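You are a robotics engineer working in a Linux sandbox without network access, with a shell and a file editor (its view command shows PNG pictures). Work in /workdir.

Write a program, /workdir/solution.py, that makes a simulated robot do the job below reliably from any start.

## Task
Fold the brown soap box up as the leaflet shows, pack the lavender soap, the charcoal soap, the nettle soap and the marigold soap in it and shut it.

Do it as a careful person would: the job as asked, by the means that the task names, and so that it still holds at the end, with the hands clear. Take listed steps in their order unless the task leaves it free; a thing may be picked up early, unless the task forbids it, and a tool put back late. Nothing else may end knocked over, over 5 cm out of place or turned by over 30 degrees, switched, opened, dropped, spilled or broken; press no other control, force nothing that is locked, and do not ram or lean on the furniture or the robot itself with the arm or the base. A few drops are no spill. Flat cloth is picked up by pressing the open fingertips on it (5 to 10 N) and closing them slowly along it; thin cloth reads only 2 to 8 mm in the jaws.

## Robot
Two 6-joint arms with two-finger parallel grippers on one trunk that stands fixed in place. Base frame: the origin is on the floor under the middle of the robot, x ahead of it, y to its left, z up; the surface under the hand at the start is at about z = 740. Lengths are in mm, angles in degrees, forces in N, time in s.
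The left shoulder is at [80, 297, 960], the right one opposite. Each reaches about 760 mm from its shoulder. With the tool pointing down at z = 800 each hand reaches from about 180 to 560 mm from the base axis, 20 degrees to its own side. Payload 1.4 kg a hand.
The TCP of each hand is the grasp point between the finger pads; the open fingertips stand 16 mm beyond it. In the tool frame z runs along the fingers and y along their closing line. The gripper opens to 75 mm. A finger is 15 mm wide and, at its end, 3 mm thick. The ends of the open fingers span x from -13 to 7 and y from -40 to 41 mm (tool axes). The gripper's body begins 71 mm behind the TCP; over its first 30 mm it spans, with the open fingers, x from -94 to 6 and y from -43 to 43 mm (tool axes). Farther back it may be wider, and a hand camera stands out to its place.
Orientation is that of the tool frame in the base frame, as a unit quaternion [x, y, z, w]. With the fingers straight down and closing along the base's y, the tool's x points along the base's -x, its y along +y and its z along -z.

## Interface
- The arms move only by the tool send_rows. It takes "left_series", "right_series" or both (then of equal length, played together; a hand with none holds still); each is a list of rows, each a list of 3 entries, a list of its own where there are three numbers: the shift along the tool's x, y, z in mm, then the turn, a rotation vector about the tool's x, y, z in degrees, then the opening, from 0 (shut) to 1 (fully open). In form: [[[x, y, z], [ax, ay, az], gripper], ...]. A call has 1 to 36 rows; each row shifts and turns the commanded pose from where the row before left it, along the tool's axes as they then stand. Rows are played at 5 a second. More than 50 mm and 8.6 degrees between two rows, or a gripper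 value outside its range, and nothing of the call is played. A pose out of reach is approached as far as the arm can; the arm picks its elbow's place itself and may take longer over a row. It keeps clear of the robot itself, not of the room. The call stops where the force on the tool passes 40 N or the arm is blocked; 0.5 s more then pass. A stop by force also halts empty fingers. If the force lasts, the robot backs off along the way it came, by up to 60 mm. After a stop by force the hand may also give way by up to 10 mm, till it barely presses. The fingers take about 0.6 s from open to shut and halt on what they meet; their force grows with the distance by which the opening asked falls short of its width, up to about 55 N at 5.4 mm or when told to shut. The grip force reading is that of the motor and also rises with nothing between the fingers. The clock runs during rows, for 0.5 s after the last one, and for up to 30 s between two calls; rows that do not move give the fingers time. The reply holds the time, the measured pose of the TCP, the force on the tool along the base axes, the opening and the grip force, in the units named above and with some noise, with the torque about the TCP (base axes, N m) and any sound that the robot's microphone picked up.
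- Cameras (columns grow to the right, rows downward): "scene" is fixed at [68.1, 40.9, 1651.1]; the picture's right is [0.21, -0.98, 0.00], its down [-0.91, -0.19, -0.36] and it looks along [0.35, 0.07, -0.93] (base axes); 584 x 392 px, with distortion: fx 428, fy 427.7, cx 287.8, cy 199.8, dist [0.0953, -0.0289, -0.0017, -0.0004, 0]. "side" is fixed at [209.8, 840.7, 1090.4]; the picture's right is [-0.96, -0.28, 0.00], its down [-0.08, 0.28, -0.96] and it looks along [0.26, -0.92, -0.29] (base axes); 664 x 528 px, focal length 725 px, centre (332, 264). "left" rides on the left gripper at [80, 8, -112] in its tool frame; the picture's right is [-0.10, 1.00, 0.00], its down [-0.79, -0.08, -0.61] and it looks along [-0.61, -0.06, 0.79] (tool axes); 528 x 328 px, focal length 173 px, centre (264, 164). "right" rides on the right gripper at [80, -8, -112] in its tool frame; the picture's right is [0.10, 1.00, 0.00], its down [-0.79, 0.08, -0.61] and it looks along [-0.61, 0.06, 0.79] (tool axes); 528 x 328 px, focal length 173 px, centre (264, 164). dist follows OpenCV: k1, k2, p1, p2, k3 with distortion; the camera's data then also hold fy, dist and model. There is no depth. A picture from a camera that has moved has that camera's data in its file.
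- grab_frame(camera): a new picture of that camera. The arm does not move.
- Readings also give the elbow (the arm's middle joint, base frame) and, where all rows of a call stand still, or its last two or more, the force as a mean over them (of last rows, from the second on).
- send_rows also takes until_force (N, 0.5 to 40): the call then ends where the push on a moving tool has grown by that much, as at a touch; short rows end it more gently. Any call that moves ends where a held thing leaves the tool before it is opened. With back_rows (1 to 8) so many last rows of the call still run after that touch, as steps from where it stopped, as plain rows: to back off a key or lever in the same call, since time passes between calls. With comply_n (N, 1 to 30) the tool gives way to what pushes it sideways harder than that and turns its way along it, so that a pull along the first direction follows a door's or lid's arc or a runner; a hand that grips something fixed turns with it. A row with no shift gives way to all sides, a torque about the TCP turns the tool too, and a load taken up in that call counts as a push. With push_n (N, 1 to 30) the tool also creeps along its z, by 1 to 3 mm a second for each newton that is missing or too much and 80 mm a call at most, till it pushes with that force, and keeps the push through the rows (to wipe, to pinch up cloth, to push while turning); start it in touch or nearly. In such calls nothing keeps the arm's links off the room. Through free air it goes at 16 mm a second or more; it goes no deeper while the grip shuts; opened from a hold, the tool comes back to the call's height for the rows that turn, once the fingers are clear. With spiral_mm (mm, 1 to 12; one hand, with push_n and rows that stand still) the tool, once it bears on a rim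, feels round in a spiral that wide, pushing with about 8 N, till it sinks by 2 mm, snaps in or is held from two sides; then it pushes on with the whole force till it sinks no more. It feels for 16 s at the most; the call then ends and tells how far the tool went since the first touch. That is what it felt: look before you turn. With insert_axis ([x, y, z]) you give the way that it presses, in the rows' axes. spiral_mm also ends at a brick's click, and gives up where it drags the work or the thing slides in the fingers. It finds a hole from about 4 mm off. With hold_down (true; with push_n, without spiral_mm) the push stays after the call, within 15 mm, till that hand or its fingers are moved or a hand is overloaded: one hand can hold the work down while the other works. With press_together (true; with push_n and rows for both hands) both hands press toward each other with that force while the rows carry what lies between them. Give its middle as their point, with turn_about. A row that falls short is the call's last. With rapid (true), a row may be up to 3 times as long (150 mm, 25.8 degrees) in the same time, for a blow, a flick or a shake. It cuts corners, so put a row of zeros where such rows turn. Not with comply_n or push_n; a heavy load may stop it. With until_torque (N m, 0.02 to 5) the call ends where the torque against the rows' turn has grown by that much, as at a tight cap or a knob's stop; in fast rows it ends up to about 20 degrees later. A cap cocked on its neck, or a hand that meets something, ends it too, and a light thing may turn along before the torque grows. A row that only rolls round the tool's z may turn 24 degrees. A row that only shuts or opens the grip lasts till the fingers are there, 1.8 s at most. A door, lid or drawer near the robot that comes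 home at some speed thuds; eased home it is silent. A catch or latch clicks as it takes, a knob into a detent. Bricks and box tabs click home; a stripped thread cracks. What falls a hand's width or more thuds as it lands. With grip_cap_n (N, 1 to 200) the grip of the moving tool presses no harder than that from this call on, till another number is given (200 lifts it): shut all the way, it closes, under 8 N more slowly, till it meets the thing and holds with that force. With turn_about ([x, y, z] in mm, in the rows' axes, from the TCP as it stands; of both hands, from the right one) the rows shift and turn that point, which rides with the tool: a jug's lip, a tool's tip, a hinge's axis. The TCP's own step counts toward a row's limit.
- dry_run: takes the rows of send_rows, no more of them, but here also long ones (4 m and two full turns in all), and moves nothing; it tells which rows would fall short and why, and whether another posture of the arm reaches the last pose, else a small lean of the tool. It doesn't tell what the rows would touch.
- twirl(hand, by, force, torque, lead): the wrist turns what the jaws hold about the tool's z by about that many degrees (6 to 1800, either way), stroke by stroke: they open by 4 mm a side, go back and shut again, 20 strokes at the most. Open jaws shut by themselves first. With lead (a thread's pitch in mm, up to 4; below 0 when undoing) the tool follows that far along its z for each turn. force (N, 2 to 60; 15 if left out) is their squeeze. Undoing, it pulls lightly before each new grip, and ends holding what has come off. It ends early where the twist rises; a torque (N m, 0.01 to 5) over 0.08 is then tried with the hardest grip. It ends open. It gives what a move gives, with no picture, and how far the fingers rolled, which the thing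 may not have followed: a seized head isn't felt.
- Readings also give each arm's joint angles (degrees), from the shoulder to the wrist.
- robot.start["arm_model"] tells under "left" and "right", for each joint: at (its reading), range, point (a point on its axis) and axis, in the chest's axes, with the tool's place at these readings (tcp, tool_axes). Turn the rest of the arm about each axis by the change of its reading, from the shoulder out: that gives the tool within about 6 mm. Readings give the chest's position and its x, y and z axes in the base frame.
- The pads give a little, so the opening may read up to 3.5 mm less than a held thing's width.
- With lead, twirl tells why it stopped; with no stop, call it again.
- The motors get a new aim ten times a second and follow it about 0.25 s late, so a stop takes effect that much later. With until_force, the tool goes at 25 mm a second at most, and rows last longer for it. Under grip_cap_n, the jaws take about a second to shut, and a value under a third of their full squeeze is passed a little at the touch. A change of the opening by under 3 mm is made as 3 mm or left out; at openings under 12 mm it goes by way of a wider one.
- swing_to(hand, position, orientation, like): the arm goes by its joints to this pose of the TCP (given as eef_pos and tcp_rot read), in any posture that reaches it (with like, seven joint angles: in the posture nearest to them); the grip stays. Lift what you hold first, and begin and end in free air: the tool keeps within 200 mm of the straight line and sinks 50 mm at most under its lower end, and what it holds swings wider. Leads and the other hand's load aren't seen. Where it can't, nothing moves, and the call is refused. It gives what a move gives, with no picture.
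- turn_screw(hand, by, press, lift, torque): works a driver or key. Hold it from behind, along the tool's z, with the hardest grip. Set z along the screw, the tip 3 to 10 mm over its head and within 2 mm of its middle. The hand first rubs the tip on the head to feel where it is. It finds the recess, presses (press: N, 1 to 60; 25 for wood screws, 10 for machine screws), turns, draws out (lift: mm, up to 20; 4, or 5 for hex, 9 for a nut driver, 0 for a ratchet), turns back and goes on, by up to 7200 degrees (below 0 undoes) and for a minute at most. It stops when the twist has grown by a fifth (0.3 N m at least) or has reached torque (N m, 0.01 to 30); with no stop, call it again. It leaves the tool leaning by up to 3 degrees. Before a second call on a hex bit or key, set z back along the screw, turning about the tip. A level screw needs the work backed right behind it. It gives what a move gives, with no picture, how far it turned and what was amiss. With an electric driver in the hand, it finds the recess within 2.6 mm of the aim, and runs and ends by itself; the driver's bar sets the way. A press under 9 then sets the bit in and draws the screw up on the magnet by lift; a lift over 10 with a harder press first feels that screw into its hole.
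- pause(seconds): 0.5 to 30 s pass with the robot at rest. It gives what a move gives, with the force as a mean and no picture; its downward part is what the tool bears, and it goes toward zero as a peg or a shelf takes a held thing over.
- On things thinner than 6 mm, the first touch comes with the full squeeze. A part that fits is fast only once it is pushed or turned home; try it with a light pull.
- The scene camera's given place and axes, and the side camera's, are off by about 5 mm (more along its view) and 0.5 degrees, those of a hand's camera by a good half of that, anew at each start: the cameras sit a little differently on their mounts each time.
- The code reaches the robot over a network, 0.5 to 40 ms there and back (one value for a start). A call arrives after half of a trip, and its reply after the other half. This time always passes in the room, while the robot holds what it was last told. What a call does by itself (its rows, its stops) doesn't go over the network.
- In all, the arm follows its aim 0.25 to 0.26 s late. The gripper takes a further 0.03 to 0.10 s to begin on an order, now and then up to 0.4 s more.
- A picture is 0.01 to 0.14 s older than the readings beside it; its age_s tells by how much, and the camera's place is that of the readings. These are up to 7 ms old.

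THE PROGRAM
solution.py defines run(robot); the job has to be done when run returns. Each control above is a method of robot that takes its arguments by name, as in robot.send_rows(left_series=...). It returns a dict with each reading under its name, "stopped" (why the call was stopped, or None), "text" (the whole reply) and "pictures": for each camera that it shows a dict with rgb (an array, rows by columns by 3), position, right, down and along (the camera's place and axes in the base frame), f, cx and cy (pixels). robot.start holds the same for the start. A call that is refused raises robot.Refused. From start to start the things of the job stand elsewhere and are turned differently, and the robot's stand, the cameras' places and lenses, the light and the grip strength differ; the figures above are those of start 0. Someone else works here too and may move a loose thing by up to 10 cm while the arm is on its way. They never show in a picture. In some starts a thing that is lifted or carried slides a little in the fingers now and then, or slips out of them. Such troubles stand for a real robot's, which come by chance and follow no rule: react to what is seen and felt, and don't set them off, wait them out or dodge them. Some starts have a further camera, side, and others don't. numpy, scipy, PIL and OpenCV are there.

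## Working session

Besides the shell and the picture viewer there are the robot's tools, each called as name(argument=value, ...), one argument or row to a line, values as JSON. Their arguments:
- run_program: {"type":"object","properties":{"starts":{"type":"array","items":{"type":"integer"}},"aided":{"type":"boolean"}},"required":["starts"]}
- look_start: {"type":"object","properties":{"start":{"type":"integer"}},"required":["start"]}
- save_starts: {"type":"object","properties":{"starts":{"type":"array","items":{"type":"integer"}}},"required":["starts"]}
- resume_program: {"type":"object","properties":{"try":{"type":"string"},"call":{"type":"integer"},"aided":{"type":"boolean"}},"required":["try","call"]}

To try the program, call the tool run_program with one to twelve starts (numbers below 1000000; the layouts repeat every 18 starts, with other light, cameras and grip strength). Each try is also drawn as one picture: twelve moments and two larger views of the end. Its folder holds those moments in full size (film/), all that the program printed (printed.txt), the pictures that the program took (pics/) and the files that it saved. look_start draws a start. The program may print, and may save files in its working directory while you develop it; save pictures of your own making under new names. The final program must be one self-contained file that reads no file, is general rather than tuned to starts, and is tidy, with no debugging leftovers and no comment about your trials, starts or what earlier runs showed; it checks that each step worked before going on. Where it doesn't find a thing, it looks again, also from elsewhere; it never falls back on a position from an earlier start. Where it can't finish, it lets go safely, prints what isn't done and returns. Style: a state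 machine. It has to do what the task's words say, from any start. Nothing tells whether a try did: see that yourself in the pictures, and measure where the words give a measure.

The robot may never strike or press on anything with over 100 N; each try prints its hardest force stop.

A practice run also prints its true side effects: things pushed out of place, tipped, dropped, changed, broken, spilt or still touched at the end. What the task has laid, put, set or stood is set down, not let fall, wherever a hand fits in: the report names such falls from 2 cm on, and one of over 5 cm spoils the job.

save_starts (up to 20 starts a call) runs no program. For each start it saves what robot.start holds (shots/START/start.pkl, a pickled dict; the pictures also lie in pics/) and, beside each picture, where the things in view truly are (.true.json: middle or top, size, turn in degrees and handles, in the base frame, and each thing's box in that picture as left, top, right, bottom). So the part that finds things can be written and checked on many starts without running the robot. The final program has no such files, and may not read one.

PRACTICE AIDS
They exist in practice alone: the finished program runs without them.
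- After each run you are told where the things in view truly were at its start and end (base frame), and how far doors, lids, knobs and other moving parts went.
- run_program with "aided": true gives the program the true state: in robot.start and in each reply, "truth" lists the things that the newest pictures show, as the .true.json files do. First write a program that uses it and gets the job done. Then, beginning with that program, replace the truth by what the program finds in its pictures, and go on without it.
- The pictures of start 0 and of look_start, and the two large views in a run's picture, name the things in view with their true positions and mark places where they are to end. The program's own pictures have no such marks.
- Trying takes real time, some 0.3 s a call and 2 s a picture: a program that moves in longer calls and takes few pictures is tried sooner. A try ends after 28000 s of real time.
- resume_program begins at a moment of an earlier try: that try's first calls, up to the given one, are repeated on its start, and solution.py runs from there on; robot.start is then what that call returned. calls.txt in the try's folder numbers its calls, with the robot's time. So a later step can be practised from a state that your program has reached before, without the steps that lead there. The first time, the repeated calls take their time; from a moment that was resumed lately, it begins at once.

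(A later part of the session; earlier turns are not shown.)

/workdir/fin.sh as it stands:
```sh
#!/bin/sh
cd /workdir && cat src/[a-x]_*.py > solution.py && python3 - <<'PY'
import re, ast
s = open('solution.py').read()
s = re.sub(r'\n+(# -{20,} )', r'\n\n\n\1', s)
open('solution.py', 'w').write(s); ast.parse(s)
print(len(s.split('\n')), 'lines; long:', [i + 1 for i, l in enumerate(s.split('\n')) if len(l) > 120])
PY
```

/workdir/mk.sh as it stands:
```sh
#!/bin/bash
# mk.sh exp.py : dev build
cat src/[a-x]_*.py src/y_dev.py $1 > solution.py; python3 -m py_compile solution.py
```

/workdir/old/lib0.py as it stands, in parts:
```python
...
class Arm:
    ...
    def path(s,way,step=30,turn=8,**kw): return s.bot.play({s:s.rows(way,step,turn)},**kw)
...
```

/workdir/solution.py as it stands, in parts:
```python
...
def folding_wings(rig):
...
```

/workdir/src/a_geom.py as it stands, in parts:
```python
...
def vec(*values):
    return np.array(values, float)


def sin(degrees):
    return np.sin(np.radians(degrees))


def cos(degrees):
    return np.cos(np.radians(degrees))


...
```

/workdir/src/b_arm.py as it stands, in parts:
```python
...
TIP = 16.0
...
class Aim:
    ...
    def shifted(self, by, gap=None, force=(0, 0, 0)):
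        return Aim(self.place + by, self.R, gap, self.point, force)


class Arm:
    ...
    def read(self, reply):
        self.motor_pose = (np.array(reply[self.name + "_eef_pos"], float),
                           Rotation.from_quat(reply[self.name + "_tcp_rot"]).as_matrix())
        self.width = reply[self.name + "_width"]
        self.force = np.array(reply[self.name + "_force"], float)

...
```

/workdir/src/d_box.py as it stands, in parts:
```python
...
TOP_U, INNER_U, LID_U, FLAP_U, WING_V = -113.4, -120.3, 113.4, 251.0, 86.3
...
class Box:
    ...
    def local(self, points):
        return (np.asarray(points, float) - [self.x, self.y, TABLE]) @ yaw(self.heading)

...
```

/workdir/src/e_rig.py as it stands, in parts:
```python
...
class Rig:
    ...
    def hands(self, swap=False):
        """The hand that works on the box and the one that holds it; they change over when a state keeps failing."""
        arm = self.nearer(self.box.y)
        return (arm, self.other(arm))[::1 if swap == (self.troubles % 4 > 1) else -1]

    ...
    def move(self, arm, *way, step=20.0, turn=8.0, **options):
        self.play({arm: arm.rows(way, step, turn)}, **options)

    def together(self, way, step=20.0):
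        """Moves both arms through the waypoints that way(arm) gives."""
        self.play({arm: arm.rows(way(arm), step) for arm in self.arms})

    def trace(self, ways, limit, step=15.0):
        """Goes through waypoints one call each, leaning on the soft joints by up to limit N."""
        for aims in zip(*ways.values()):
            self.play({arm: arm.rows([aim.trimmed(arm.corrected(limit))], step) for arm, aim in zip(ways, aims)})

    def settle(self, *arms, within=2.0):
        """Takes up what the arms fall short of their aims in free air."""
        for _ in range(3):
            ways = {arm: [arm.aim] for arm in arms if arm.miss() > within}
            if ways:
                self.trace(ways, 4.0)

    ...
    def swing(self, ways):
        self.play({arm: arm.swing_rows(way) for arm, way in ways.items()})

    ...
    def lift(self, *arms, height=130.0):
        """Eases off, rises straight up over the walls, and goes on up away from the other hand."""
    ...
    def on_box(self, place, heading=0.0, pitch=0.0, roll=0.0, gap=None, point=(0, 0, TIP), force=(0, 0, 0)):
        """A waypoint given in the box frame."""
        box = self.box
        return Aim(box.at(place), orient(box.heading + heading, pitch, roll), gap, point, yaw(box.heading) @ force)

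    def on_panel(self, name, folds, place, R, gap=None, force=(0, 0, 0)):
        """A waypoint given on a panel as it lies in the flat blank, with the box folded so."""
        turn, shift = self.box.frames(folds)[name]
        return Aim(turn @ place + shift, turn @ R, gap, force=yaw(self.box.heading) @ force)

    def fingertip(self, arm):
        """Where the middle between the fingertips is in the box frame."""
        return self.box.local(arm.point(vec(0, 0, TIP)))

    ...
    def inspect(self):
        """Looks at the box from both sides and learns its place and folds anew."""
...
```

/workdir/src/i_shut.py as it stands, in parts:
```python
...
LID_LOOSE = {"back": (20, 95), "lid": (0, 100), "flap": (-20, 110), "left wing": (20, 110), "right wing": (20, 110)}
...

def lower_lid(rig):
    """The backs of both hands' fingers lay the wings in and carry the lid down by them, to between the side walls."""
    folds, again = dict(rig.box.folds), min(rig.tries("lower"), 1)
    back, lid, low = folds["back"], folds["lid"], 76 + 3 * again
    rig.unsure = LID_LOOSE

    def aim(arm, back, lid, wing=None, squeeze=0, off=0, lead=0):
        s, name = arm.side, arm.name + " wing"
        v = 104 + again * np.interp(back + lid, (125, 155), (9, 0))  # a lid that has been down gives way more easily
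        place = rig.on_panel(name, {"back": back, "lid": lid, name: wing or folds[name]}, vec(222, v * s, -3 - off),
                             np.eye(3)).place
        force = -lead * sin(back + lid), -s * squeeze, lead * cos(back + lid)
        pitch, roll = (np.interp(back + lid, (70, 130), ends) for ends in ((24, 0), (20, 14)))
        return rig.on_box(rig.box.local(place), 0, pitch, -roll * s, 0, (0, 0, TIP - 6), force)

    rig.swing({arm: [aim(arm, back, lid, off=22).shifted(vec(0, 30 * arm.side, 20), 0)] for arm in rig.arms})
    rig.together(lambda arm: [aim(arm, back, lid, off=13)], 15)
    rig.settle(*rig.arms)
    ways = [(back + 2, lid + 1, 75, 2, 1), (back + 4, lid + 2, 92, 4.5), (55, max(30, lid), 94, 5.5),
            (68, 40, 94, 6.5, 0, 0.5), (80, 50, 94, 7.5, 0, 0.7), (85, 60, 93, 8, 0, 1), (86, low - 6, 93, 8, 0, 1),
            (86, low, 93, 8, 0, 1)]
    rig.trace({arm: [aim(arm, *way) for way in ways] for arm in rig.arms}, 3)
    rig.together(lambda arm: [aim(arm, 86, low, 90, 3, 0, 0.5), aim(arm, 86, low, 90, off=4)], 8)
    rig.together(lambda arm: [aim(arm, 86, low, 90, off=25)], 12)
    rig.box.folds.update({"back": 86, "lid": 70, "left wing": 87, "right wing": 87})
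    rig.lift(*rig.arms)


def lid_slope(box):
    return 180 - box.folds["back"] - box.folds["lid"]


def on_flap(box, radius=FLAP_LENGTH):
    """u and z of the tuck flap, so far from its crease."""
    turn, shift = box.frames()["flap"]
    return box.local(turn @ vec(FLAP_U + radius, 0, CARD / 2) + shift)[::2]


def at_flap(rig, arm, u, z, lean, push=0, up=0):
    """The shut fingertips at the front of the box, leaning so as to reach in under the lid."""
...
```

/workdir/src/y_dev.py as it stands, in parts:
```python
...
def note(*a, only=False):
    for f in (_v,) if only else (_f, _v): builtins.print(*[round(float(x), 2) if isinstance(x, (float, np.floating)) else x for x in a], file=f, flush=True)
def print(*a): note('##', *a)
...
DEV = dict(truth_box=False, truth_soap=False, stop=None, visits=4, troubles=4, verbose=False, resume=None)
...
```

resume_program(
  try="116_start153",
  call=617,
  aided=true,
)

```text
start 153: the program ran to its end; ended at 1264 s after 194 calls; force stops 0; side effects: none; picture: runs/122_start153/film.png
truly, at the start (base frame, mm): brown soap box middle [374.0, 34.0, 741.0], turned -86.0 degrees; lavender soap middle [606.0, 240.0, 752.0], turned -57.0 degrees; brown soap box inside top [376.0, 34.0, 743.0], turned -86.0 degrees; charcoal soap middle [328.0, 259.0, 752.0], turned 31.0 degrees; nettle soap middle [359.0, -174.0, 752.0], turned 147.0 degrees; marigold soap middle [561.0, -206.0, 752.0], turned 85.0 degrees; brown soap box right front ear middle [287.0, -84.0, 741.0], turned to 0.0 degrees (shut 90.0, open 0.0); brown soap box right side middle [382.0, -77.0, 741.0], turned to 0.0 degrees (shut 90.0, open 0.0); brown soap box front wall middle [280.0, 27.0, 741.0], turned to -0.0 degrees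 (shut 90.0, open 0.0); brown soap box wall top middle [258.0, 25.0, 741.0], turned to -0.0 degrees (shut 90.0, open 0.0); brown soap box inner wall middle [235.0, 24.0, 741.0], turned to -0.0 degrees (shut 90.0, open 0.0); brown soap box right back ear middle [475.0, -70.0, 741.0], turned to 0.0 degrees (shut 90.0, open 0.0); brown soap box back wall middle [467.0, 41.0, 741.0], turned to -0.0 degrees (shut 90.0, open 0.0); brown soap box left front ear middle [271.0, 138.0, 741.0], turned to 0.0 degrees (shut 90.0, open 0.0); brown soap box left side middle [366.0, 145.0, 741.0], turned to 0.0 degrees (shut 90.0, open 0.0); brown soap box right lid wing middle [566.0, -54.0, 741.0], turned to 0.0 degrees (shut 90.0, open 0.0)
truly, at the end (base frame, mm): brown soap box middle [277.0, -33.0, 741.0], turned -112.0 degrees; lavender soap middle [320.0, 1.0, 755.0], turned -110.0 degrees; brown soap box inside top [278.0, -33.0, 743.0], turned -112.0 degrees; charcoal soap middle [264.0, 19.0, 755.0], turned -115.0 degrees; nettle soap middle [287.0, -75.0, 755.0], turned -114.0 degrees; marigold soap middle [233.0, -53.0, 755.0], turned -116.0 degrees; brown soap box right lid wing middle [322.0, -155.0, 840.0], turned to 52.1 degrees (shut 90.0, open 0.0); gift crate middle [408.0, 450.0, 756.0], turned -90.0 degrees; brown soap box right back ear middle [316.0, -124.0, 761.0], turned to 89.4 degrees (shut 90.0, open 0.0); brown soap box right side middle [242.0, -118.0, 761.0], turned to 88.7 degrees (shut 90.0, open 0.0); brown soap box lid flap middle [355.0, -65.0, 914.0], turned to 60.8 degrees (shut 90.0, open 0.0); brown soap box lid middle [369.0, -71.0, 838.0], turned to 46.9 degrees (shut 90.0, open 0.0); brown soap box left side middle [312.0, 52.0, 761.0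], turned to 88.8 degrees (shut 90.0, open 0.0); brown soap box back wall middle [358.0, -66.0, 755.0], turned to 44.5 degrees (shut 90.0, open 0.0); brown soap box left lid wing middle [395.0, 22.0, 840.0], turned to 52.1 degrees (shut 90.0, open 0.0); brown soap box wall top middle [211.0, -6.0, 781.0], turned to 88.1 degrees (shut 90.0, open 0.0)
truly, parts that move: brown soap box right front ear turns from 90 (shut) to 0 (open) degrees: 0 at the start, 0 to 0 on the way, 0 at the end; brown soap box right side turns from 90 (shut) to 0 (open) degrees: 0 at the start, 0 to 92 on the way, 88.7 at the end; brown soap box front wall turns from 90 (shut) to 0 (open) degrees: -0 at the start, -0 to 89.3 on the way, 89.2 at the end; brown soap box wall top turns from 90 (shut) to 0 (open) degrees: -0 at the start, -0 to 88.2 on the way, 88.1 at the end; brown soap box inner wall turns from 90 (shut) to 0 (open) degrees: -0 at the start, -0 to 90.9 on the way, 90.9 at the end; brown soap box right back ear turns from 90 (shut) to 0 (open) degrees: 0 at the start, 0 to 107.5 on the way, 89.4 at the end; brown soap box back wall turns from 90 (shut) to 0 (open) degrees: -0 at the start, -0 to 90.6 on the way, 44.5 at the end; brown soap box left front ear turns from 90 (shut) to 0 (open) degrees: 0 at the start, 0 to 89.5 on the way, 89.5 at the end
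```

```bash
cd /workdir; d=$(ls -d runs/122*); cat $d/out.txt; cat $d/verb.txt | grep -v "^  [lr] [0-9]* [-0-9,]*  tip" | head -90 | cut -c1-170
```

```text
resume ('116_start153', 617) 5.04
 > pop
   T 359,11,-4 F=89 T=88 I=91 B=47 L=38 FL=53 LS=90 LFE=90 LBE=90 LW=57 RS=90 RFE=90 RBE=90 RW=56  
 > lower_lid 629
   T 354,12,-4 B=87 L=86 LW=87 RW=87  
 > pop
   T 356,13,-4 B=49 L=47 LW=57 RW=56  
 > lower_lid 666
   T 345,16,-4 B=86 L=81 LW=90 RW=87  
 > pop
   T 348,16,-5 B=49 L=47 LW=57 RW=56  
 > lower_lid 704
   T 334,19,-5 B=85 L=77 LW=87 RW=90  
 > pop
   T 335,19,-5 B=49 L=47 LW=57 RW=56  
 > shift_box 742 362
   T 371,8,-0 FL=60  
 > lower_lid 758
   T 282,-8,-14 B=51 LW=52 RW=52  ERR 14,-2,0 B+30 L-24 FL+14
   T 282,-8,-14   ERR 5,-1,0 FL+14
 > shift_box 790 362
  l 796 0,91,30  tip 3,73,45 rot -4,0,-1 F -2,0,18 w0.0 
  r 796 79,-311,175  tip 77,-311,176 rot 0,0,0 F 0,0,0 w75.0 
## TROUBLE 799 lowering_lid no card between the fingers
   T 280,-28,-22 B=44  ERR FL+17
GAVE UP lowering_lid
resume ('116_start153', 617) 5.04
 > pop
   T 359,11,-4 F=89 T=88 I=91 B=47 L=38 FL=53 LS=90 LFE=90 LBE=90 LW=57 RS=90 RFE=90 RBE=90 RW=56  
 > lower_lid 629
  l 635 79,98,141 0,-2,0 tip 80,98,137 rot 0,0,0 F 1,1,0 w0.0 [BW=51 LBE=90 LLW=72 LS=90 L=40 LF=53 RBE=90 RLW=70 RS=90 WT=88 box=356,7,741/-3/0]
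  r 635 79,-98,141 0,2,0 tip 81,-98,137 rot 0,0,0 F 8,2,1 w0.0 
  l 637 70,90,140 0,-4,0 tip 69,90,138 rot 0,0,0 F -6,7,-3 w0.0 [BW=57 LLW=90 L=39 RLW=90]
  r 637 70,-90,140 0,4,0 tip 70,-90,137 rot 0,0,0 F 2,-4,0 w0.0 
  l 639 65,89,141 0,-6,0 tip 66,88,140 rot 0,0,0 F 3,5,-1 w0.0 [BW=58 LLW=92 L=37 box=353,7,742/-4/0]
  r 639 65,-89,141 0,6,0 tip 64,-91,139 rot -1,0,0 F 3,-2,0 w0.0 
  l 641 30,89,133 0,-6,0 tip 28,87,133 rot 0,0,0 F -8,9,-2 w0.0 [BW=70 L=42 box=350,7,741/-4/0]
  r 641 30,-89,133 0,6,0 tip 28,-90,134 rot -1,0,0 F 5,-4,-1 w0.0 
  l 642 -8,89,107 -1,-8,0 tip -7,88,111 rot 0,-1,0 F 4,7,2 w0.0 
  r 642 -8,-89,107 -1,8,0 tip -7,-89,111 rot 0,-1,0 F 1,-8,0 w0.0 
  l 643 -23,90,86 -1,-8,-1 tip -26,88,85 rot -1,0,0 F 4,6,2 w0.0 
  r 643 -23,-90,86 -1,8,-1 tip -26,-89,88 rot 0,0,0 F 2,-8,1 w0.0 
  l 644 -31,90,63 0,-8,-1 tip -34,89,62 rot 0,1,0 F -1,7,1 w0.0 
  r 644 -31,-90,63 0,8,-1 tip -33,-89,64 rot 1,1,0 F 1,-8,2 w0.0 
  l 645 -33,90,51 0,-8,-1 tip -35,89,49 rot 0,0,0 F 1,6,0 w0.0 
  r 645 -33,-90,51 0,8,-1 tip -35,-89,52 rot 0,1,0 F -3,-9,4 w0.0 
   T 354,12,-4 B=87 L=86 LW=87 RW=87  
 > pop
   T 356,13,-4 B=49 L=47 LW=57 RW=56  
 > lower_lid 666
  l 672 58,98,134 0,-2,0 tip 57,97,131 rot -1,0,0 F -4,2,-2 w0.0 [BW=56 LBE=89 LLW=68 LS=89 L=50 LF=54 RBE=88 RLW=66 RS=89 box=354,9,741/-4/0]
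  r 672 58,-98,134 0,2,0 tip 59,-98,132 rot 0,0,0 F 4,-1,0 w0.0 
  l 674 49,90,132 0,-4,0 tip 52,88,131 rot -1,-1,0 F 0,4,0 w0.0 [BW=59 LLW=90 L=48 RLW=88 box=352,8,741/-5/0]
  r 674 49,-90,132 0,4,0 tip 50,-92,132 rot 0,0,0 F 4,-3,-1 w0.0 
  l 676 43,89,132 0,-6,0 tip 44,90,131 rot 0,0,0 F 4,5,-1 w0.0 [BW=62 L=47 RLW=90 box=350,10,741/-5/0]
  r 676 43,-89,132 0,6,0 tip 45,-89,132 rot 0,0,0 F 2,-4,-1 w0.0 
  l 678 30,89,133 0,-6,0 tip 26,90,130 rot 0,1,0 F 3,6,0 w0.0 [BW=67 box=343,11,741/-4/0]
  r 678 30,-89,133 0,7,0 tip 28,-89,130 rot 0,1,0 F 2,-6,-1 w0.0 
  l 679 -8,89,107 -1,-7,0 tip -9,89,110 rot 0,0,0 F 3,7,0 w0.0 
  r 679 -8,-89,107 -1,7,0 tip -7,-89,110 rot 0,-1,0 F 3,-7,2 w0.0 
  l 680 -23,90,86 -1,-8,-1 tip -25,88,88 rot -1,1,0 F -2,8,4 w0.0 
  r 680 -23,-90,86 -1,8,-1 tip -23,-89,90 rot 0,0,-1 F 1,-8,4 w0.0 
  l 681 -31,90,63 0,-8,-1 tip -36,89,62 rot 0,1,0 F 1,8,2 w0.0 
  r 681 -31,-90,63 0,8,-1 tip -35,-88,59 rot 0,1,0 F -3,-12,3 w0.0 
  l 682 -33,90,51 0,-8,-1 tip -36,88,53 rot 0,0,0 F 3,6,5 w0.0 
  r 682 -33,-90,51 0,8,-1 tip -34,-88,52 rot 0,0,0 F 3,-5,0 w0.0 
   T 345,16,-4 B=86 L=81 LW=90 RW=87  
 > pop
   T 348,16,-5 B=49 L=47 LW=57 RW=56  
 > lower_lid 704
  l 709 59,98,136 0,-2,0 tip 58,98,131 rot 0,0,0 F 4,2,0 w0.0 [BW=54 LLW=69 LS=90 L=52 LF=55 RLW=67 box=345,12,741/-5/0]
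  r 709 59,-98,136 0,2,0 tip 60,-97,132 rot 0,0,0 F 1,-1,0 w0.0 
  l 711 50,90,134 0,-4,0 tip 51,90,132 rot 0,0,0 F 2,5,0 w0.0 [BW=59 LLW=89 L=49 RLW=89]
  r 711 50,-90,134 0,4,0 tip 52,-90,132 rot 0,-1,0 F -5,-7,-3 w0.0 
  l 713 49,89,135 0,-5,0 tip 47,88,132 rot 0,0,0 F 2,6,0 w0.0 [BW=61 LLW=90 L=48 box=343,11,741/-5/0]
  r 713 49,-89,135 0,5,0 tip 48,-91,133 rot -1,0,0 F 5,-1,-2 w0.0 
  l 715 30,89,133 0,-6,0 tip 29,88,132 rot 0,0,0 F 3,5,0 w0.0 [BW=64 LLW=91 L=46 RLW=90 box=329,12,741/-5/0]
  r 715 30,-89,133 0,6,0 tip 29,-91,132 rot 0,0,0 F 4,-5,0 w0.0 
  l 716 -8,89,107 -1,-7,0 tip -7,88,112 rot 0,-1,0 F 7,6,1 w0.0 
  r 716 -8,-89,107 -1,8,0 tip -8,-89,111 rot 0,-1,0 F -3,-10,0 w0.0 
  l 717 -23,90,86 -1,-8,-1 tip -24,89,89 rot 0,0,0 F 0,9,4 w0.0 
  r 717 -23,-90,86 -1,8,-1 tip -25,-88,93 rot 1,1,0 F -1,-11,4 w0.0 
  l 718 -31,90,63 0,-8,-1 tip -36,89,60 rot 0,1,0 F 0,7,3 w0.0 
  r 718 -31,-90,63 0,8,-1 tip -35,-88,69 rot 1,1,0 F 0,-10,5 w0.0 
  l 719 -33,90,51 0,-8,-1 tip -37,89,49 rot 0,1,0 F -3,9,3 w0.0 
  r 719 -33,-90,51 0,8,-1 tip -35,-88,54 rot 0,1,0 F 1,-9,6 w0.0 
   T 334,19,-5 B=85 L=77 LW=87 RW=90  
 > pop
   T 335,19,-5 B=49 L=47 LW=57 RW=56  
 > shift_box 742 362
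   T 371,8,-0 FL=60  
 > lower_lid 758
  l 765 68,98,137 0,-2,0 tip 68,97,133 rot 0,0,0 F 6,0,0 w0.0 [BW=53 LBE=88 LFE=90 LLW=68 L=49 LF=60 RBE=89 RLW=63 box=369,4,741/0/0]
  r 765 68,-98,137 0,2,0 tip 71,-98,133 rot 0,0,0 F 2,0,0 w0.0 
  l 767 59,90,136 0,-4,0 tip 57,84,134 rot -1,0,-1 F 0,2,-1 w0.0 [BW=61 LLW=57 L=54 RLW=56 box=367,-1,741/-1/0]
  r 767 59,-90,136 0,4,0 tip 57,-84,136 rot 1,0,0 F 2,-1,0 w0.0 
  l 769 51,89,136 0,-5,0 tip 54,71,139 rot -3,-1,-1 F 2,1,-2 w0.0 [BW=62 box=364,-11,741/-3/0]
  r 769 51,-89,136 0,5,0 tip 53,-71,143 rot 4,-1,1 F 3,1,0 w0.0 
  l 771 30,89,133 0,-6,0 tip 31,77,138 rot -3,-1,0 F 4,0,-2 w0.0 [BW=66 L=58]
  r 771 30,-89,133 0,6,0 tip 30,-77,137 rot 3,0,1 F 5,3,-1 w0.0 
  l 772 -8,89,107 -1,-8,0 tip -4,72,114 rot -3,-2,0 F -3,2,1 w0.0 
  r 772 -8,-89,107 -1,8,0 tip 1,-72,118 rot 4,-3,0 F -1,-2,2 w0.0 
  l 773 -23,90,86 -1,-8,-1 tip -23,73,89 rot -3,0,0 F 0,1,0 w0.0 
  r 773 -23,-90,86 -1,8,-1 tip -18,-72,93 rot 4,-1,0 F 4,0,1 w0.0 
  l 774 -31,90,63 0,-8,-1 tip -27,71,67 rot -4,-1,-1 F -1,2,1 w0.0 
  r 774 -31,-90,63 0,8,-1 tip -22,-72,73 rot 4,-2,0 F 3,0,3 w0.0 
  l 775 -33,90,51 0,-8,-1 tip -30,71,56 rot -4,-1,-1 F 1,0,1 w0.0 
  r 775 -33,-90,51 0,8,-1 tip -23,-72,60 rot 5,-2,0 F -1,-3,3 w0.0 
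   T 282,-8,-14 B=51 LW=52 RW=52  ERR 14,-2,0 B+30 L-24 FL+14
   T 282,-8,-14   ERR 5,-1,0 FL+14
 > shift_box 790 362
## TROUBLE 799 lowering_lid no card between the fingers
   T 280,-28,-22 B=44  ERR FL+17
GAVE UP lowering_lid
```

```bash
cd /workdir; python3 - <<'E'
import glob,re
for f in sorted(glob.glob('runs/*/verb.txt')):
    if int(f[5:8])<95: continue
    L=open(f).read().split('\n'); out=[]
    for i,l in enumerate(L):
        if l.startswith(' > lower_lid'):
            rows=[]
            for m in L[i+1:]:
                if m.startswith((' >','   T','   B')): res=m; break
                g=re.match(r'\s+([lr]) \d+ \S+ (\S+) tip (\S+)',m)
                if g and g[2].count(',')==2: rows.append((g[1],int(g[3].split(',')[1])))
            l_=[v for s,v in rows if s=='l']; r_=[v for s,v in rows if s=='r']
            print(f[5:18],[a-b for a,b in zip(l_,r_)][:6],res[:60])
E
```

```text
095_start54/v [188, 183, 182, 180, 179, 178]    T 348,62,4 F=89 T=84 I=94 B=86 L=66 FL=47 LS=89 LFE=90 LB
096_start72/v [191, 182, 180, 179, 179, 179]    T 346,60,2 B=82 L=66 LW=87 RW=90  
096_start74/v [188, 183, 181, 180, 177, 178]    T 354,-66,2 B=88 L=72 LW=86 RW=87  
096_start76/v [191, 184, 182, 179, 178, 178]    T 354,-3,-2 B=85 L=81 FL=50 LW=89 RW=88  ERR RW+18
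096_start77/v [188, 183, 179, 179, 177, 177]    T 346,-10,0 B=86 L=81 FL=51 LW=88 RW=88  ERR 4,1,0 RW+20
096_start79/v [191, 184, 182, 180, 179, 179]    T 349,0,-1 B=82 L=67 LW=86 RW=86  
096_start82/v [190, 183, 182, 179, 178, 177]    T 350,-0,-1 B=86 L=81 LW=87 RW=87  ERR LW+17
096_start84/v [189, 181, 179, 178, 177, 178]    T 356,15,-1 B=90 L=74 FL=50 LW=87 RW=86  
096_start86/v [188, 182, 178, 177, 176, 176]    T 354,-18,2 B=90 L=74 LW=86 RW=87  
096_start87/v [190, 182, 180, 178, 177, 177]    T 354,-10,0 B=91 L=77 LW=87 RW=87  ERR RW+13
096_start89/v [190, 182, 179, 178, 178, 177]    T 351,-19,1 B=81 L=67 LW=86 RW=86  ERR FL+17
098_start54/v [188, 180, 179, 178, 177, 177]    T 360,62,4 F=89 T=84 I=94 B=86 L=65 FL=47 LS=89 LFE=90 LB
098_start54/v [188, 180, 179, 178, 177, 176]    T 350,64,2 B=86 L=84 FL=60 LW=89 RW=87  ERR 4,0,0 
099_start102/ [188, 182, 179, 177, 177, 177]    T 348,16,-0 B=90 L=76 LW=87 RW=88  ERR LW+13 RW+18
099_start103/ [188, 181, 178, 177, 177, 176]    T 357,28,-1 B=91 L=76 FL=51 LW=87 RW=88  ERR LW+13 RW+20
099_start104/ [189, 182, 181, 178, 177, 177]    T 347,-9,1 B=85 L=81 LW=87 RW=87  ERR 5,0,1 
099_start106/ [189, 181, 180, 178, 176, 177]    T 347,-1,1 B=81 L=67 LW=86 RW=86  
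099_start107/ [188, 184, 181, 179, 178, 177]    T 348,-20,1 B=87 L=80 LW=88 RW=88  ERR LW+14
099_start90/v [189, 182, 180, 178, 177, 178]    T 352,63,-1 B=86 L=71 LW=88 RW=89  
099_start93/v [189, 182, 180, 179, 177, 177]    T 353,-3,-2 B=89 L=72 LW=86 RW=87  
099_start94/v [188, 184, 181, 180, 177, 177]    T 351,-1,0 B=89 L=73 LW=87 RW=86  
099_start95/v [188, 183, 180, 177, 177, 177]    T 354,-8,1 B=87 L=69 FL=54 LW=86 RW=86  
099_start97/v [190, 181, 180, 178, 177, 177]    T 351,-1,-0 B=90 L=77 FL=50 LW=88 RW=89  
099_start98/v [189, 184, 180, 178, 178, 177]    T 349,-17,-0 B=83 L=64 LW=86 RW=86  
099_start99/v [189, 181, 179, 178, 178, 177]    T 362,10,-5 B=88 L=71 LW=87 RW=86  
120_start153/ [193, 182, 179, 178, 179, 177]    T 345,11,-5 B=83 L=69 LBE=94 LW=89 RBE=95 RW=88  
121_start153/ [189, 176, 147, 147, 148, 145]    T 347,-1,-1 L=48 FL=50 LW=12 RW=14  
121_start153/ [186, 149, 155, 155, 153, 149]    T 340,-7,-2 L=58 LW=7 RW=8  
122_start153/ [196, 180, 179, 177, 177, 177]    T 354,12,-4 B=87 L=86 LW=87 RW=87  
122_start153/ [195, 180, 179, 179, 178, 177]    T 345,16,-4 B=86 L=81 LW=90 RW=87  
122_start153/ [195, 180, 179, 179, 177, 177]    T 334,19,-5 B=85 L=77 LW=87 RW=90  
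122_start153/ [195, 168, 142, 154, 144, 145]    T 282,-8,-14 B=51 LW=52 RW=52  ERR 14,-2,0 B+30 L-24 FL+1
```

```bash
cd /workdir; cp old/src_115/i_shut.py src/i_shut.py; python3 - <<'E'
import sys; sys.path.insert(0,'/workdir')
s=open('/workdir/src/i_shut.py').read()
a=s.index('def lower_lid'); b=s.index('def lid_slope')
new='''def lower_lid(rig):
    """The backs of both hands' fingers lay the wings in and carry the lid down by them, to between the side walls.

    A lid that has been bent before gives way sooner, so the fingers then keep farther ahead of it.
    """
    folds, tries = dict(rig.box.folds), rig.tries("lower")
    back, lid, again, ahead = folds["back"], folds["lid"], min(tries, 1), 3 * (tries % 3)
    low = 76 + 3 * again
    rig.unsure = LID_LOOSE

    def aim(arm, back, lid, wing=None, squeeze=0, off=0, lead=0):
        s, name, v = arm.side, arm.name + " wing", 104 + again * np.interp(back + lid, (125, 155), (9, 0))
        place = rig.on_panel(name, {"back": back, "lid": lid, name: wing or folds[name]}, vec(222, v * s, -3 - off),
                             np.eye(3)).place
        force = -lead * sin(back + lid), -s * squeeze, lead * cos(back + lid)
        pitch, roll = (np.interp(back + lid, (70, 130), ends) for ends in ((24, 0), (20, 14)))
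        return rig.on_box(rig.box.local(place), 0, pitch, -roll * s, 0, (0, 0, TIP - 6), force)

    def go(*ways):
        rig.trace({arm: [aim(arm, *way) for way in ways] for arm in rig.arms}, 3)

    rig.swing({arm: [aim(arm, back, lid, off=22).shifted(vec(0, 30 * arm.side, 20), 0)] for arm in rig.arms})
    rig.together(lambda arm: [aim(arm, back, lid, off=13)], 15)
    rig.settle(*rig.arms)
    go((back + 2 + ahead, lid + 1, 75, 2, 1), (back + 4 + ahead, lid + 2, 92, 4.5),
       (55 + 2 * ahead, max(30, lid), 94, 5.5), (68, max(40, lid), 94, 6.5, 0, 0.5))
    if rig.fingertip(rig.left)[1] - rig.fingertip(rig.right)[1] < 2 * WING_V - 6:  # they have slid off the wings
        rig.together(lambda arm: [aim(arm, back - 8, lid, off=22)], 12)
    else:
        go((80, 50, 94, 7.5, 0, 0.7), (85, 60, 93, 8, 0, 1), (86, low - 6, 93, 8, 0, 1), (86, low, 93, 8, 0, 1))
        rig.together(lambda arm: [aim(arm, 86, low, 90, 3, 0, 0.5), aim(arm, 86, low, 90, off=4)], 8)
        rig.together(lambda arm: [aim(arm, 86, low, 90, off=25)], 12)
        rig.box.folds.update({"back": 86, "lid": 70, "left wing": 87, "right wing": 87})
    rig.lift(*rig.arms)


'''
open('/workdir/src/i_shut.py','w').write(s[:a]+new+s[b:])
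E
cat > e.py <<'E'
rig_ = lambda: SPY[0].rig
DEV.update(troubles=1, resume=[('116_start153',617)], verbose={}, visits=12)
def pop(rig):
    arm = rig.hands()[0]
    (edge, height) = on_flap(rig.box)
    rig.unsure = LID_LOOSE
    rig.swing({arm: [at_flap(rig, arm, edge - 13, height + 55, 12)]})
    rig.move(arm, at_flap(rig, arm, edge - 13, height - 14, 12), step=15)
    rig.settle(arm)
    ways = (edge + 4, height - 14, 32, 1.5), (edge + 8, max(61, height), 32, 1, 1), (-66, 100, 32, 1, 1), (-45, 135, 32, 1, 1), (-15, 160, 32, 1, 1)
    rig.move(arm, *[at_flap(rig, arm, *way) for way in ways], step=8)
    rig.move(arm, at_flap(rig, arm, -100, 160, 12), step=15)
    rig.box.folds.update({"back": 47, "lid": 42, "left wing": 56, "right wing": 56})
    rig.lift(arm)
CASES = [(1, 4.5), (1, -4.5), (3, -9), (2, 0)]
_lower = lower_lid
def lower_lid(rig):
    if CASES:
        tries, err = CASES.pop(0); rig.tried['lower'] = tries - 1; rig.box.folds['back'] += err; note('case', tries, err)
    _lower(rig)
_tucking = tucking
def tucking(rig):
    if not CASES: return _tucking(rig)
    note(' > pop'); pop(rig); rig.inspect(); return lowering_lid
E
./mk.sh e.py
```

```text
(no output)
```

resume_program(
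  try="116_start153",
  call=617,
  aided=true,
)

```text
start 153: the program ran to its end; ended at 1230 s after 168 calls; force stops 0; side effects: none; picture: runs/123_start153/film.png
truly, at the start (base frame, mm): brown soap box middle [374.0, 34.0, 741.0], turned -86.0 degrees; lavender soap middle [606.0, 240.0, 752.0], turned -57.0 degrees; brown soap box inside top [376.0, 34.0, 743.0], turned -86.0 degrees; charcoal soap middle [328.0, 259.0, 752.0], turned 31.0 degrees; nettle soap middle [359.0, -174.0, 752.0], turned 147.0 degrees; marigold soap middle [561.0, -206.0, 752.0], turned 85.0 degrees; brown soap box right front ear middle [287.0, -84.0, 741.0], turned to 0.0 degrees (shut 90.0, open 0.0); brown soap box right side middle [382.0, -77.0, 741.0], turned to 0.0 degrees (shut 90.0, open 0.0); brown soap box front wall middle [280.0, 27.0, 741.0], turned to -0.0 degrees (shut 90.0, open 0.0); brown soap box wall top middle [258.0, 25.0, 741.0], turned to -0.0 degrees (shut 90.0, open 0.0); brown soap box inner wall middle [235.0, 24.0, 741.0], turned to -0.0 degrees (shut 90.0, open 0.0); brown soap box right back ear middle [475.0, -70.0, 741.0], turned to 0.0 degrees (shut 90.0, open 0.0); brown soap box back wall middle [467.0, 41.0, 741.0], turned to -0.0 degrees (shut 90.0, open 0.0); brown soap box left front ear middle [271.0, 138.0, 741.0], turned to 0.0 degrees (shut 90.0, open 0.0); brown soap box left side middle [366.0, 145.0, 741.0], turned to 0.0 degrees (shut 90.0, open 0.0); brown soap box right lid wing middle [566.0, -54.0, 741.0], turned to 0.0 degrees (shut 90.0, open 0.0)
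truly, at the end (base frame, mm): brown soap box middle [355.0, -14.0, 741.0], turned -94.0 degrees; brown soap box inside top [356.0, -14.0, 743.0], turned -94.0 degrees; charcoal soap middle [324.0, 27.0, 755.0], turned -95.0 degrees; marigold soap middle [317.0, -53.0, 755.0], turned -98.0 degrees; gift crate middle [408.0, 450.0, 756.0], turned -90.0 degrees; brown soap box right side middle [348.0, -105.0, 761.0], turned to 90.8 degrees (shut 90.0, open 0.0); brown soap box left side middle [361.0, 78.0, 761.0], turned to 89.4 degrees (shut 90.0, open 0.0); brown soap box left lid wing middle [365.0, 73.0, 763.0], turned to 87.1 degrees (shut 90.0, open 0.0); brown soap box wall top middle [284.0, -9.0, 781.0], turned to 88.1 degrees (shut 90.0, open 0.0); brown soap box lid middle [361.0, -14.0, 778.0], turned to 94.6 degrees (shut 90.0, open 0.0); brown soap box inner wall middle [287.0, -9.0, 762.0], turned to 90.8 degrees (shut 90.0, open 0.0); brown soap box lid flap middle [292.0, -10.0, 760.0], turned to 84.9 degrees (shut 90.0, open 0.0); brown soap box front wall middle [280.0, -9.0, 761.0], turned to 89.2 degrees (shut 90.0, open 0.0); brown soap box back wall middle [429.0, -19.0, 761.0], turned to 87.5 degrees (shut 90.0, open 0.0)
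truly, parts that move: brown soap box right front ear turns from 90 (shut) to 0 (open) degrees: 0 at the start, 0 to 0 on the way, 0 at the end; brown soap box right side turns from 90 (shut) to 0 (open) degrees: 0 at the start, 0 to 92.1 on the way, 90.8 at the end; brown soap box front wall turns from 90 (shut) to 0 (open) degrees: -0 at the start, -0 to 89.2 on the way, 89.2 at the end; brown soap box wall top turns from 90 (shut) to 0 (open) degrees: -0 at the start, -0 to 88.2 on the way, 88.1 at the end; brown soap box inner wall turns from 90 (shut) to 0 (open) degrees: -0 at the start, -0 to 90.8 on the way, 90.8 at the end; brown soap box right back ear turns from 90 (shut) to 0 (open) degrees: 0 at the start, 0 to 136.1 on the way, 94.8 at the end; brown soap box back wall turns from 90 (shut) to 0 (open) degrees: -0 at the start, -0 to 90.6 on the way, 87.5 at the end; brown soap box left front ear turns from 90 (shut) to 0 (open) degrees: 0 at the start, 0 to 0 on the way, 0 at the end
```

```bash
cd /workdir; d=$(ls -d runs/123*); cat $d/out.txt; cat $d/verb.txt | sed -n '/lower_lid/,/   T/p' | grep -v "^  r" | head -90 | cut -c1-120
```

```text
resume ('116_start153', 617) 5.04
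 > pop
   T 359,11,-4 F=89 T=88 I=91 B=47 L=39 FL=53 LS=89 LFE=90 LBE=90 LW=57 RS=89 RFE=90 RBE=90 RW=56  
 > lower_lid 629
case 1 4.5
   T 358,11,-4   
 > lower_lid 645
case 1 -4.5
   T 343,14,-4 B=86 L=83 LW=86 RW=89  ERR LW+18 RW+13
 > pop
   T 344,13,-4 B=49 L=46 FL=58 LW=57 RW=56  ERR FL-13
 > shift_box 678 362
   T 371,8,-0   
 > lower_lid 693
case 3 -9
   T 366,-10,-2   
 > lower_lid 710
case 2 0
   T 356,-8,-3 B=71 L=63 LBE=94 LW=84 RBE=95 RW=84  
 > lower_lid 731
   T 359,-8,-3 B=84 L=70 RW=89  
 > tuck_flap 752
   T 358,-10,-4 B=88 L=95 FL=85  ERR RW-15
END 785 t 1221.0 real 571.13 clicks 0
 > lower_lid 629
case 1 4.5
  l 630 90,153,160  tip 85,155,158 rot 0,0,0 F -6,2,0 w0.0 
  l 631 87,116,140  tip 85,116,141 rot 0,0,0 F 1,1,2 w0.0 
  l 632 87,116,140  tip 85,115,139 rot 0,0,0 F -2,1,0 w0.0 
  l 633 87,116,140  tip 86,115,139 rot 0,0,0 F -2,1,1 w0.0 
  l 634 61,98,139 0,-2,0 tip 62,97,136 rot -1,0,0 F 2,1,-1 w0.0 
  l 635 52,90,138 0,-4,0 tip 53,84,138 rot -1,-1,0 F 6,1,1 w0.0 
  l 636 47,89,138 0,-5,0 tip 48,82,138 rot -1,0,0 F 5,3,-1 w0.0 
  l 637 30,89,133 0,-6,0 tip 30,84,136 rot -1,0,0 F 4,1,1 w0.0 
  l 638 111,123,136  tip 107,123,134 rot 0,0,0 F -9,1,-1 w0.0 
  l 639 108,158,166  tip 108,157,162 rot 1,0,0 F 1,1,-1 w0.0 
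   T 358,11,-4   
 > lower_lid 645
case 1 -4.5
  l 646 121,153,155  tip 116,153,153 rot 0,0,0 F 1,0,0 w0.0 
  l 647 118,116,136  tip 115,115,138 rot -1,0,0 F 2,0,1 w0.0 
  l 648 118,116,136  tip 115,116,133 rot 0,0,0 F 3,0,-2 w0.0 
  l 649 118,116,136  tip 117,116,135 rot 0,0,0 F 2,0,0 w0.0 
  l 650 92,98,141 0,-2,0 tip 92,97,137 rot -1,0,0 F 7,0,0 w0.0 
  l 651 83,90,141 0,-4,0 tip 80,90,137 rot 0,0,0 F -4,6,-1 w0.0 
  l 652 56,89,141 0,-6,0 tip 56,87,139 rot 0,0,0 F 7,4,1 w0.0 
  l 653 30,89,133 0,-6,0 tip 29,89,133 rot 0,0,0 F 5,4,0 w0.0 
  l 654 -8,89,107 -1,-8,0 tip -8,89,109 rot 0,-1,0 F 5,7,2 w0.0 
  l 655 -23,90,86 -1,-8,-1 tip -26,89,87 rot 0,1,0 F 2,7,2 w0.0 
  l 656 -31,90,63 0,-8,-1 tip -36,89,61 rot 0,1,0 F 0,6,2 w0.0 
  l 657 -33,90,51 0,-8,-1 tip -37,89,50 rot 0,1,0 F 0,7,1 w0.0 
  l 658 -33,95,52  tip -37,95,49 rot 0,0,0 F -2,0,0 w0.0 
  l 659 -33,116,52  tip -37,115,47 rot 0,0,0 F 3,-1,-1 w0.0 
  l 660 -35,151,130  tip -40,150,124 rot 1,0,0 F 0,0,-2 w0.0 
   T 343,14,-4 B=86 L=83 LW=86 RW=89  ERR LW+18 RW+13
 > lower_lid 693
case 3 -9
  l 694 114,153,154  tip 111,156,151 rot 0,0,0 F 2,1,0 w0.0 
  l 695 109,116,135  tip 106,116,135 rot -1,0,0 F -6,3,0 w0.0 
  l 696 109,116,135  tip 108,116,133 rot 0,0,0 F -4,0,0 w0.0 
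  l 697 109,116,135  tip 107,116,133 rot 0,0,0 F -2,0,0 w0.0 
  l 698 109,116,135  tip 108,117,133 rot 0,0,0 F -4,1,-1 w0.0 
  l 699 88,98,137 0,-2,0 tip 88,95,134 rot -1,0,0 F -2,2,-1 w0.0 
  l 700 79,90,137 0,-4,0 tip 79,88,136 rot 0,0,0 F 9,-1,0 w0.0 
  l 701 52,89,136 0,-6,0 tip 51,69,140 rot -3,-1,-2 F 0,2,-1 w0.0 
  l 702 22,89,128 0,-6,0 tip 24,75,132 rot -4,-1,0 F 6,-2,1 w0.0 
  l 703 132,123,127  tip 127,123,125 rot 0,0,0 F -6,1,0 w0.0 
  l 704 132,158,157  tip 132,158,152 rot 0,0,0 F -1,0,-2 w0.0 
   T 366,-10,-2   
 > lower_lid 710
case 2 0
  l 711 83,154,160  tip 78,156,157 rot 0,0,0 F -7,2,0 w0.0 
  l 712 78,117,139  tip 76,117,141 rot -1,0,0 F 0,1,1 w0.0 
  l 713 78,117,139  tip 77,118,136 rot 0,0,0 F -3,2,0 w0.0 
  l 714 78,117,139  tip 78,116,139 rot 0,0,0 F 7,0,0 w0.0 
  l 715 41,98,133 0,-2,0 tip 41,98,129 rot 0,0,0 F 5,1,0 w0.0 
  l 716 33,90,130 0,-4,0 tip 34,89,129 rot -1,0,0 F -3,6,-2 w0.0 
  l 717 24,89,128 0,-6,0 tip 25,88,129 rot 0,0,0 F -6,8,-2 w0.0 
  l 718 22,89,127 0,-7,0 tip 20,88,128 rot 0,0,0 F -7,9,-2 w0.0 
  l 719 -8,89,107 -1,-8,0 tip -9,89,112 rot -1,0,0 F -6,11,1 w0.0 
  l 720 -23,90,86 -1,-8,-1 tip -21,90,94 rot -1,0,1 F 5,8,7 w0.0 
  l 721 -31,90,63 0,-8,-1 tip -26,91,75 rot -1,-1,0 F 0,13,12 w0.0 
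  l 722 -33,90,51 0,-8,-1 tip -29,91,71 rot -1,-1,0 F -2,17,16 w0.0 
  l 723 -33,95,52  tip -32,94,62 rot -1,0,0 F -2,3,7 w0.0 
  l 724 -33,116,52  tip -34,109,56 rot -2,0,0 F -1,0,2 w0.0 
  l 725 -34,151,130  tip -38,150,125 rot -1,1,0 F 2,-1,-3 w0.0 
   T 356,-8,-3 B=71 L=63 LBE=94 LW=84 RBE=95 RW=84  
 > lower_lid 731
  l 732 -6,146,125  tip -11,149,123 rot 0,0,-1 F -6,2,0 w0.0 
  l 733 -5,107,104  tip -8,109,102 rot 0,0,0 F -7,2,-1 w0.0 
  l 734 -5,107,104  tip -4,106,105 rot 0,0,0 F -2,1,0 w0.0 
  l 735 -9,98,100 0,-2,0 tip -7,94,104 rot -1,-1,0 F 3,0,0 w0.0 
  l 736 -14,90,95 0,-4,0 tip -11,90,99 rot -1,0,1 F 3,5,4 w0.0 
  l 737 29,89,122 0,-6,0 tip 15,90,111 rot 2,3,0 F -1,5,1 w0.0 
  l 738 3,89,109 0,-6,0 tip 11,89,111 rot 0,-2,0 F 9,3,2 w0.0 
  l 739 -8,89,107 -1,-8,0 tip -7,88,106 rot 0,0,0 F 10,5,0 w0.0 
  l 740 -23,90,86 -1,-8,-1 tip -27,89,88 rot 0,1,0 F 5,5,2 w0.0 
  l 741 -31,90,63 0,-8,-1 tip -31,90,73 rot -1,0,0 F 1,9,4 w0.0 
  l 742 -33,90,51 0,-8,-1 tip -41,90,52 rot 0,1,0 F -6,14,8 w0.0 
  l 743 -33,95,52  tip -40,94,49 rot 0,1,0 F 3,-2,-1 w0.0 
  l 744 -33,116,52  tip -37,115,48 rot 0,1,0 F 2,-2,-1 w0.0 
  l 745 -35,151,130  tip -39,151,124 rot 0,0,0 F 0,0,-2 w0.0 
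   T 359,-8,-3 B=84 L=70 RW=89  
```

```bash
cd /workdir; ./fin.sh; cp -r src old/src_124; diff -r old/src_115 src | head -70
grep -n "open(\|pickle\|truth\|start[0-9]" solution.py
```

```text
2345 lines; long: []
diff -r old/src_115/i_shut.py src/i_shut.py
90,92c90,96
<     """The backs of both hands' fingers lay the wings in and carry the lid down by them, to between the side walls."""
<     folds = dict(rig.box.folds)
<     back, lid, low = folds["back"], folds["lid"], 76 + 3 * min(rig.tries("lower"), 1)
---
>     """The backs of both hands' fingers lay the wings in and carry the lid down by them, to between the side walls.
> 
>     A lid that has been bent before gives way sooner, so the fingers then keep farther ahead of it.
>     """
>     folds, tries = dict(rig.box.folds), rig.tries("lower")
>     back, lid, again, ahead = folds["back"], folds["lid"], min(tries, 1), 3 * (tries % 3)
>     low = 76 + 3 * again
96,97c100,101
<         s, name = arm.side, arm.name + " wing"
<         place = rig.on_panel(name, {"back": back, "lid": lid, name: wing or folds[name]}, vec(222, 104 * s, -3 - off),
---
>         s, name, v = arm.side, arm.name + " wing", 104 + again * np.interp(back + lid, (125, 155), (9, 0))
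>         place = rig.on_panel(name, {"back": back, "lid": lid, name: wing or folds[name]}, vec(222, v * s, -3 - off),
102a107,109
>     def go(*ways):
>         rig.trace({arm: [aim(arm, *way) for way in ways] for arm in rig.arms}, 3)
> 
106,112c113,121
<     ways = [(back + 2, lid + 1, 75, 2, 1), (back + 4, lid + 2, 92, 4.5), (55, max(30, lid), 94, 5.5),
<             (68, 40, 94, 6.5, 0, 0.5), (80, 50, 94, 7.5, 0, 0.7), (85, 60, 93, 8, 0, 1), (86, low - 6, 93, 8, 0, 1),
<             (86, low, 93, 8, 0, 1)]
<     rig.trace({arm: [aim(arm, *way) for way in ways] for arm in rig.arms}, 3)
<     rig.together(lambda arm: [aim(arm, 86, low, 90, 3, 0, 0.5), aim(arm, 86, low, 90, off=4)], 8)
<     rig.together(lambda arm: [aim(arm, 86, low, 90, off=25)], 12)
<     rig.box.folds.update({"back": 86, "lid": 70, "left wing": 87, "right wing": 87})
---
>     go((back + 2 + ahead, lid + 1, 75, 2, 1), (back + 4 + ahead, lid + 2, 92, 4.5),
>        (55 + 2 * ahead, max(30, lid), 94, 5.5), (68, max(40, lid), 94, 6.5, 0, 0.5))
>     if rig.fingertip(rig.left)[1] - rig.fingertip(rig.right)[1] < 2 * WING_V - 6:  # they have slid off the wings
>         rig.together(lambda arm: [aim(arm, back - 8, lid, off=22)], 12)
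>     else:
>         go((80, 50, 94, 7.5, 0, 0.7), (85, 60, 93, 8, 0, 1), (86, low - 6, 93, 8, 0, 1), (86, low, 93, 8, 0, 1))
>         rig.together(lambda arm: [aim(arm, 86, low, 90, 3, 0, 0.5), aim(arm, 86, low, 90, off=4)], 8)
>         rig.together(lambda arm: [aim(arm, 86, low, 90, off=25)], 12)
>         rig.box.folds.update({"back": 86, "lid": 70, "left wing": 87, "right wing": 87})
diff -r old/src_115/j_main.py src/j_main.py
175a176,177
>     if any(rig.box.folds[arm.name + " wing"] < 40 for arm in rig.arms):
>         return folding_wings
```

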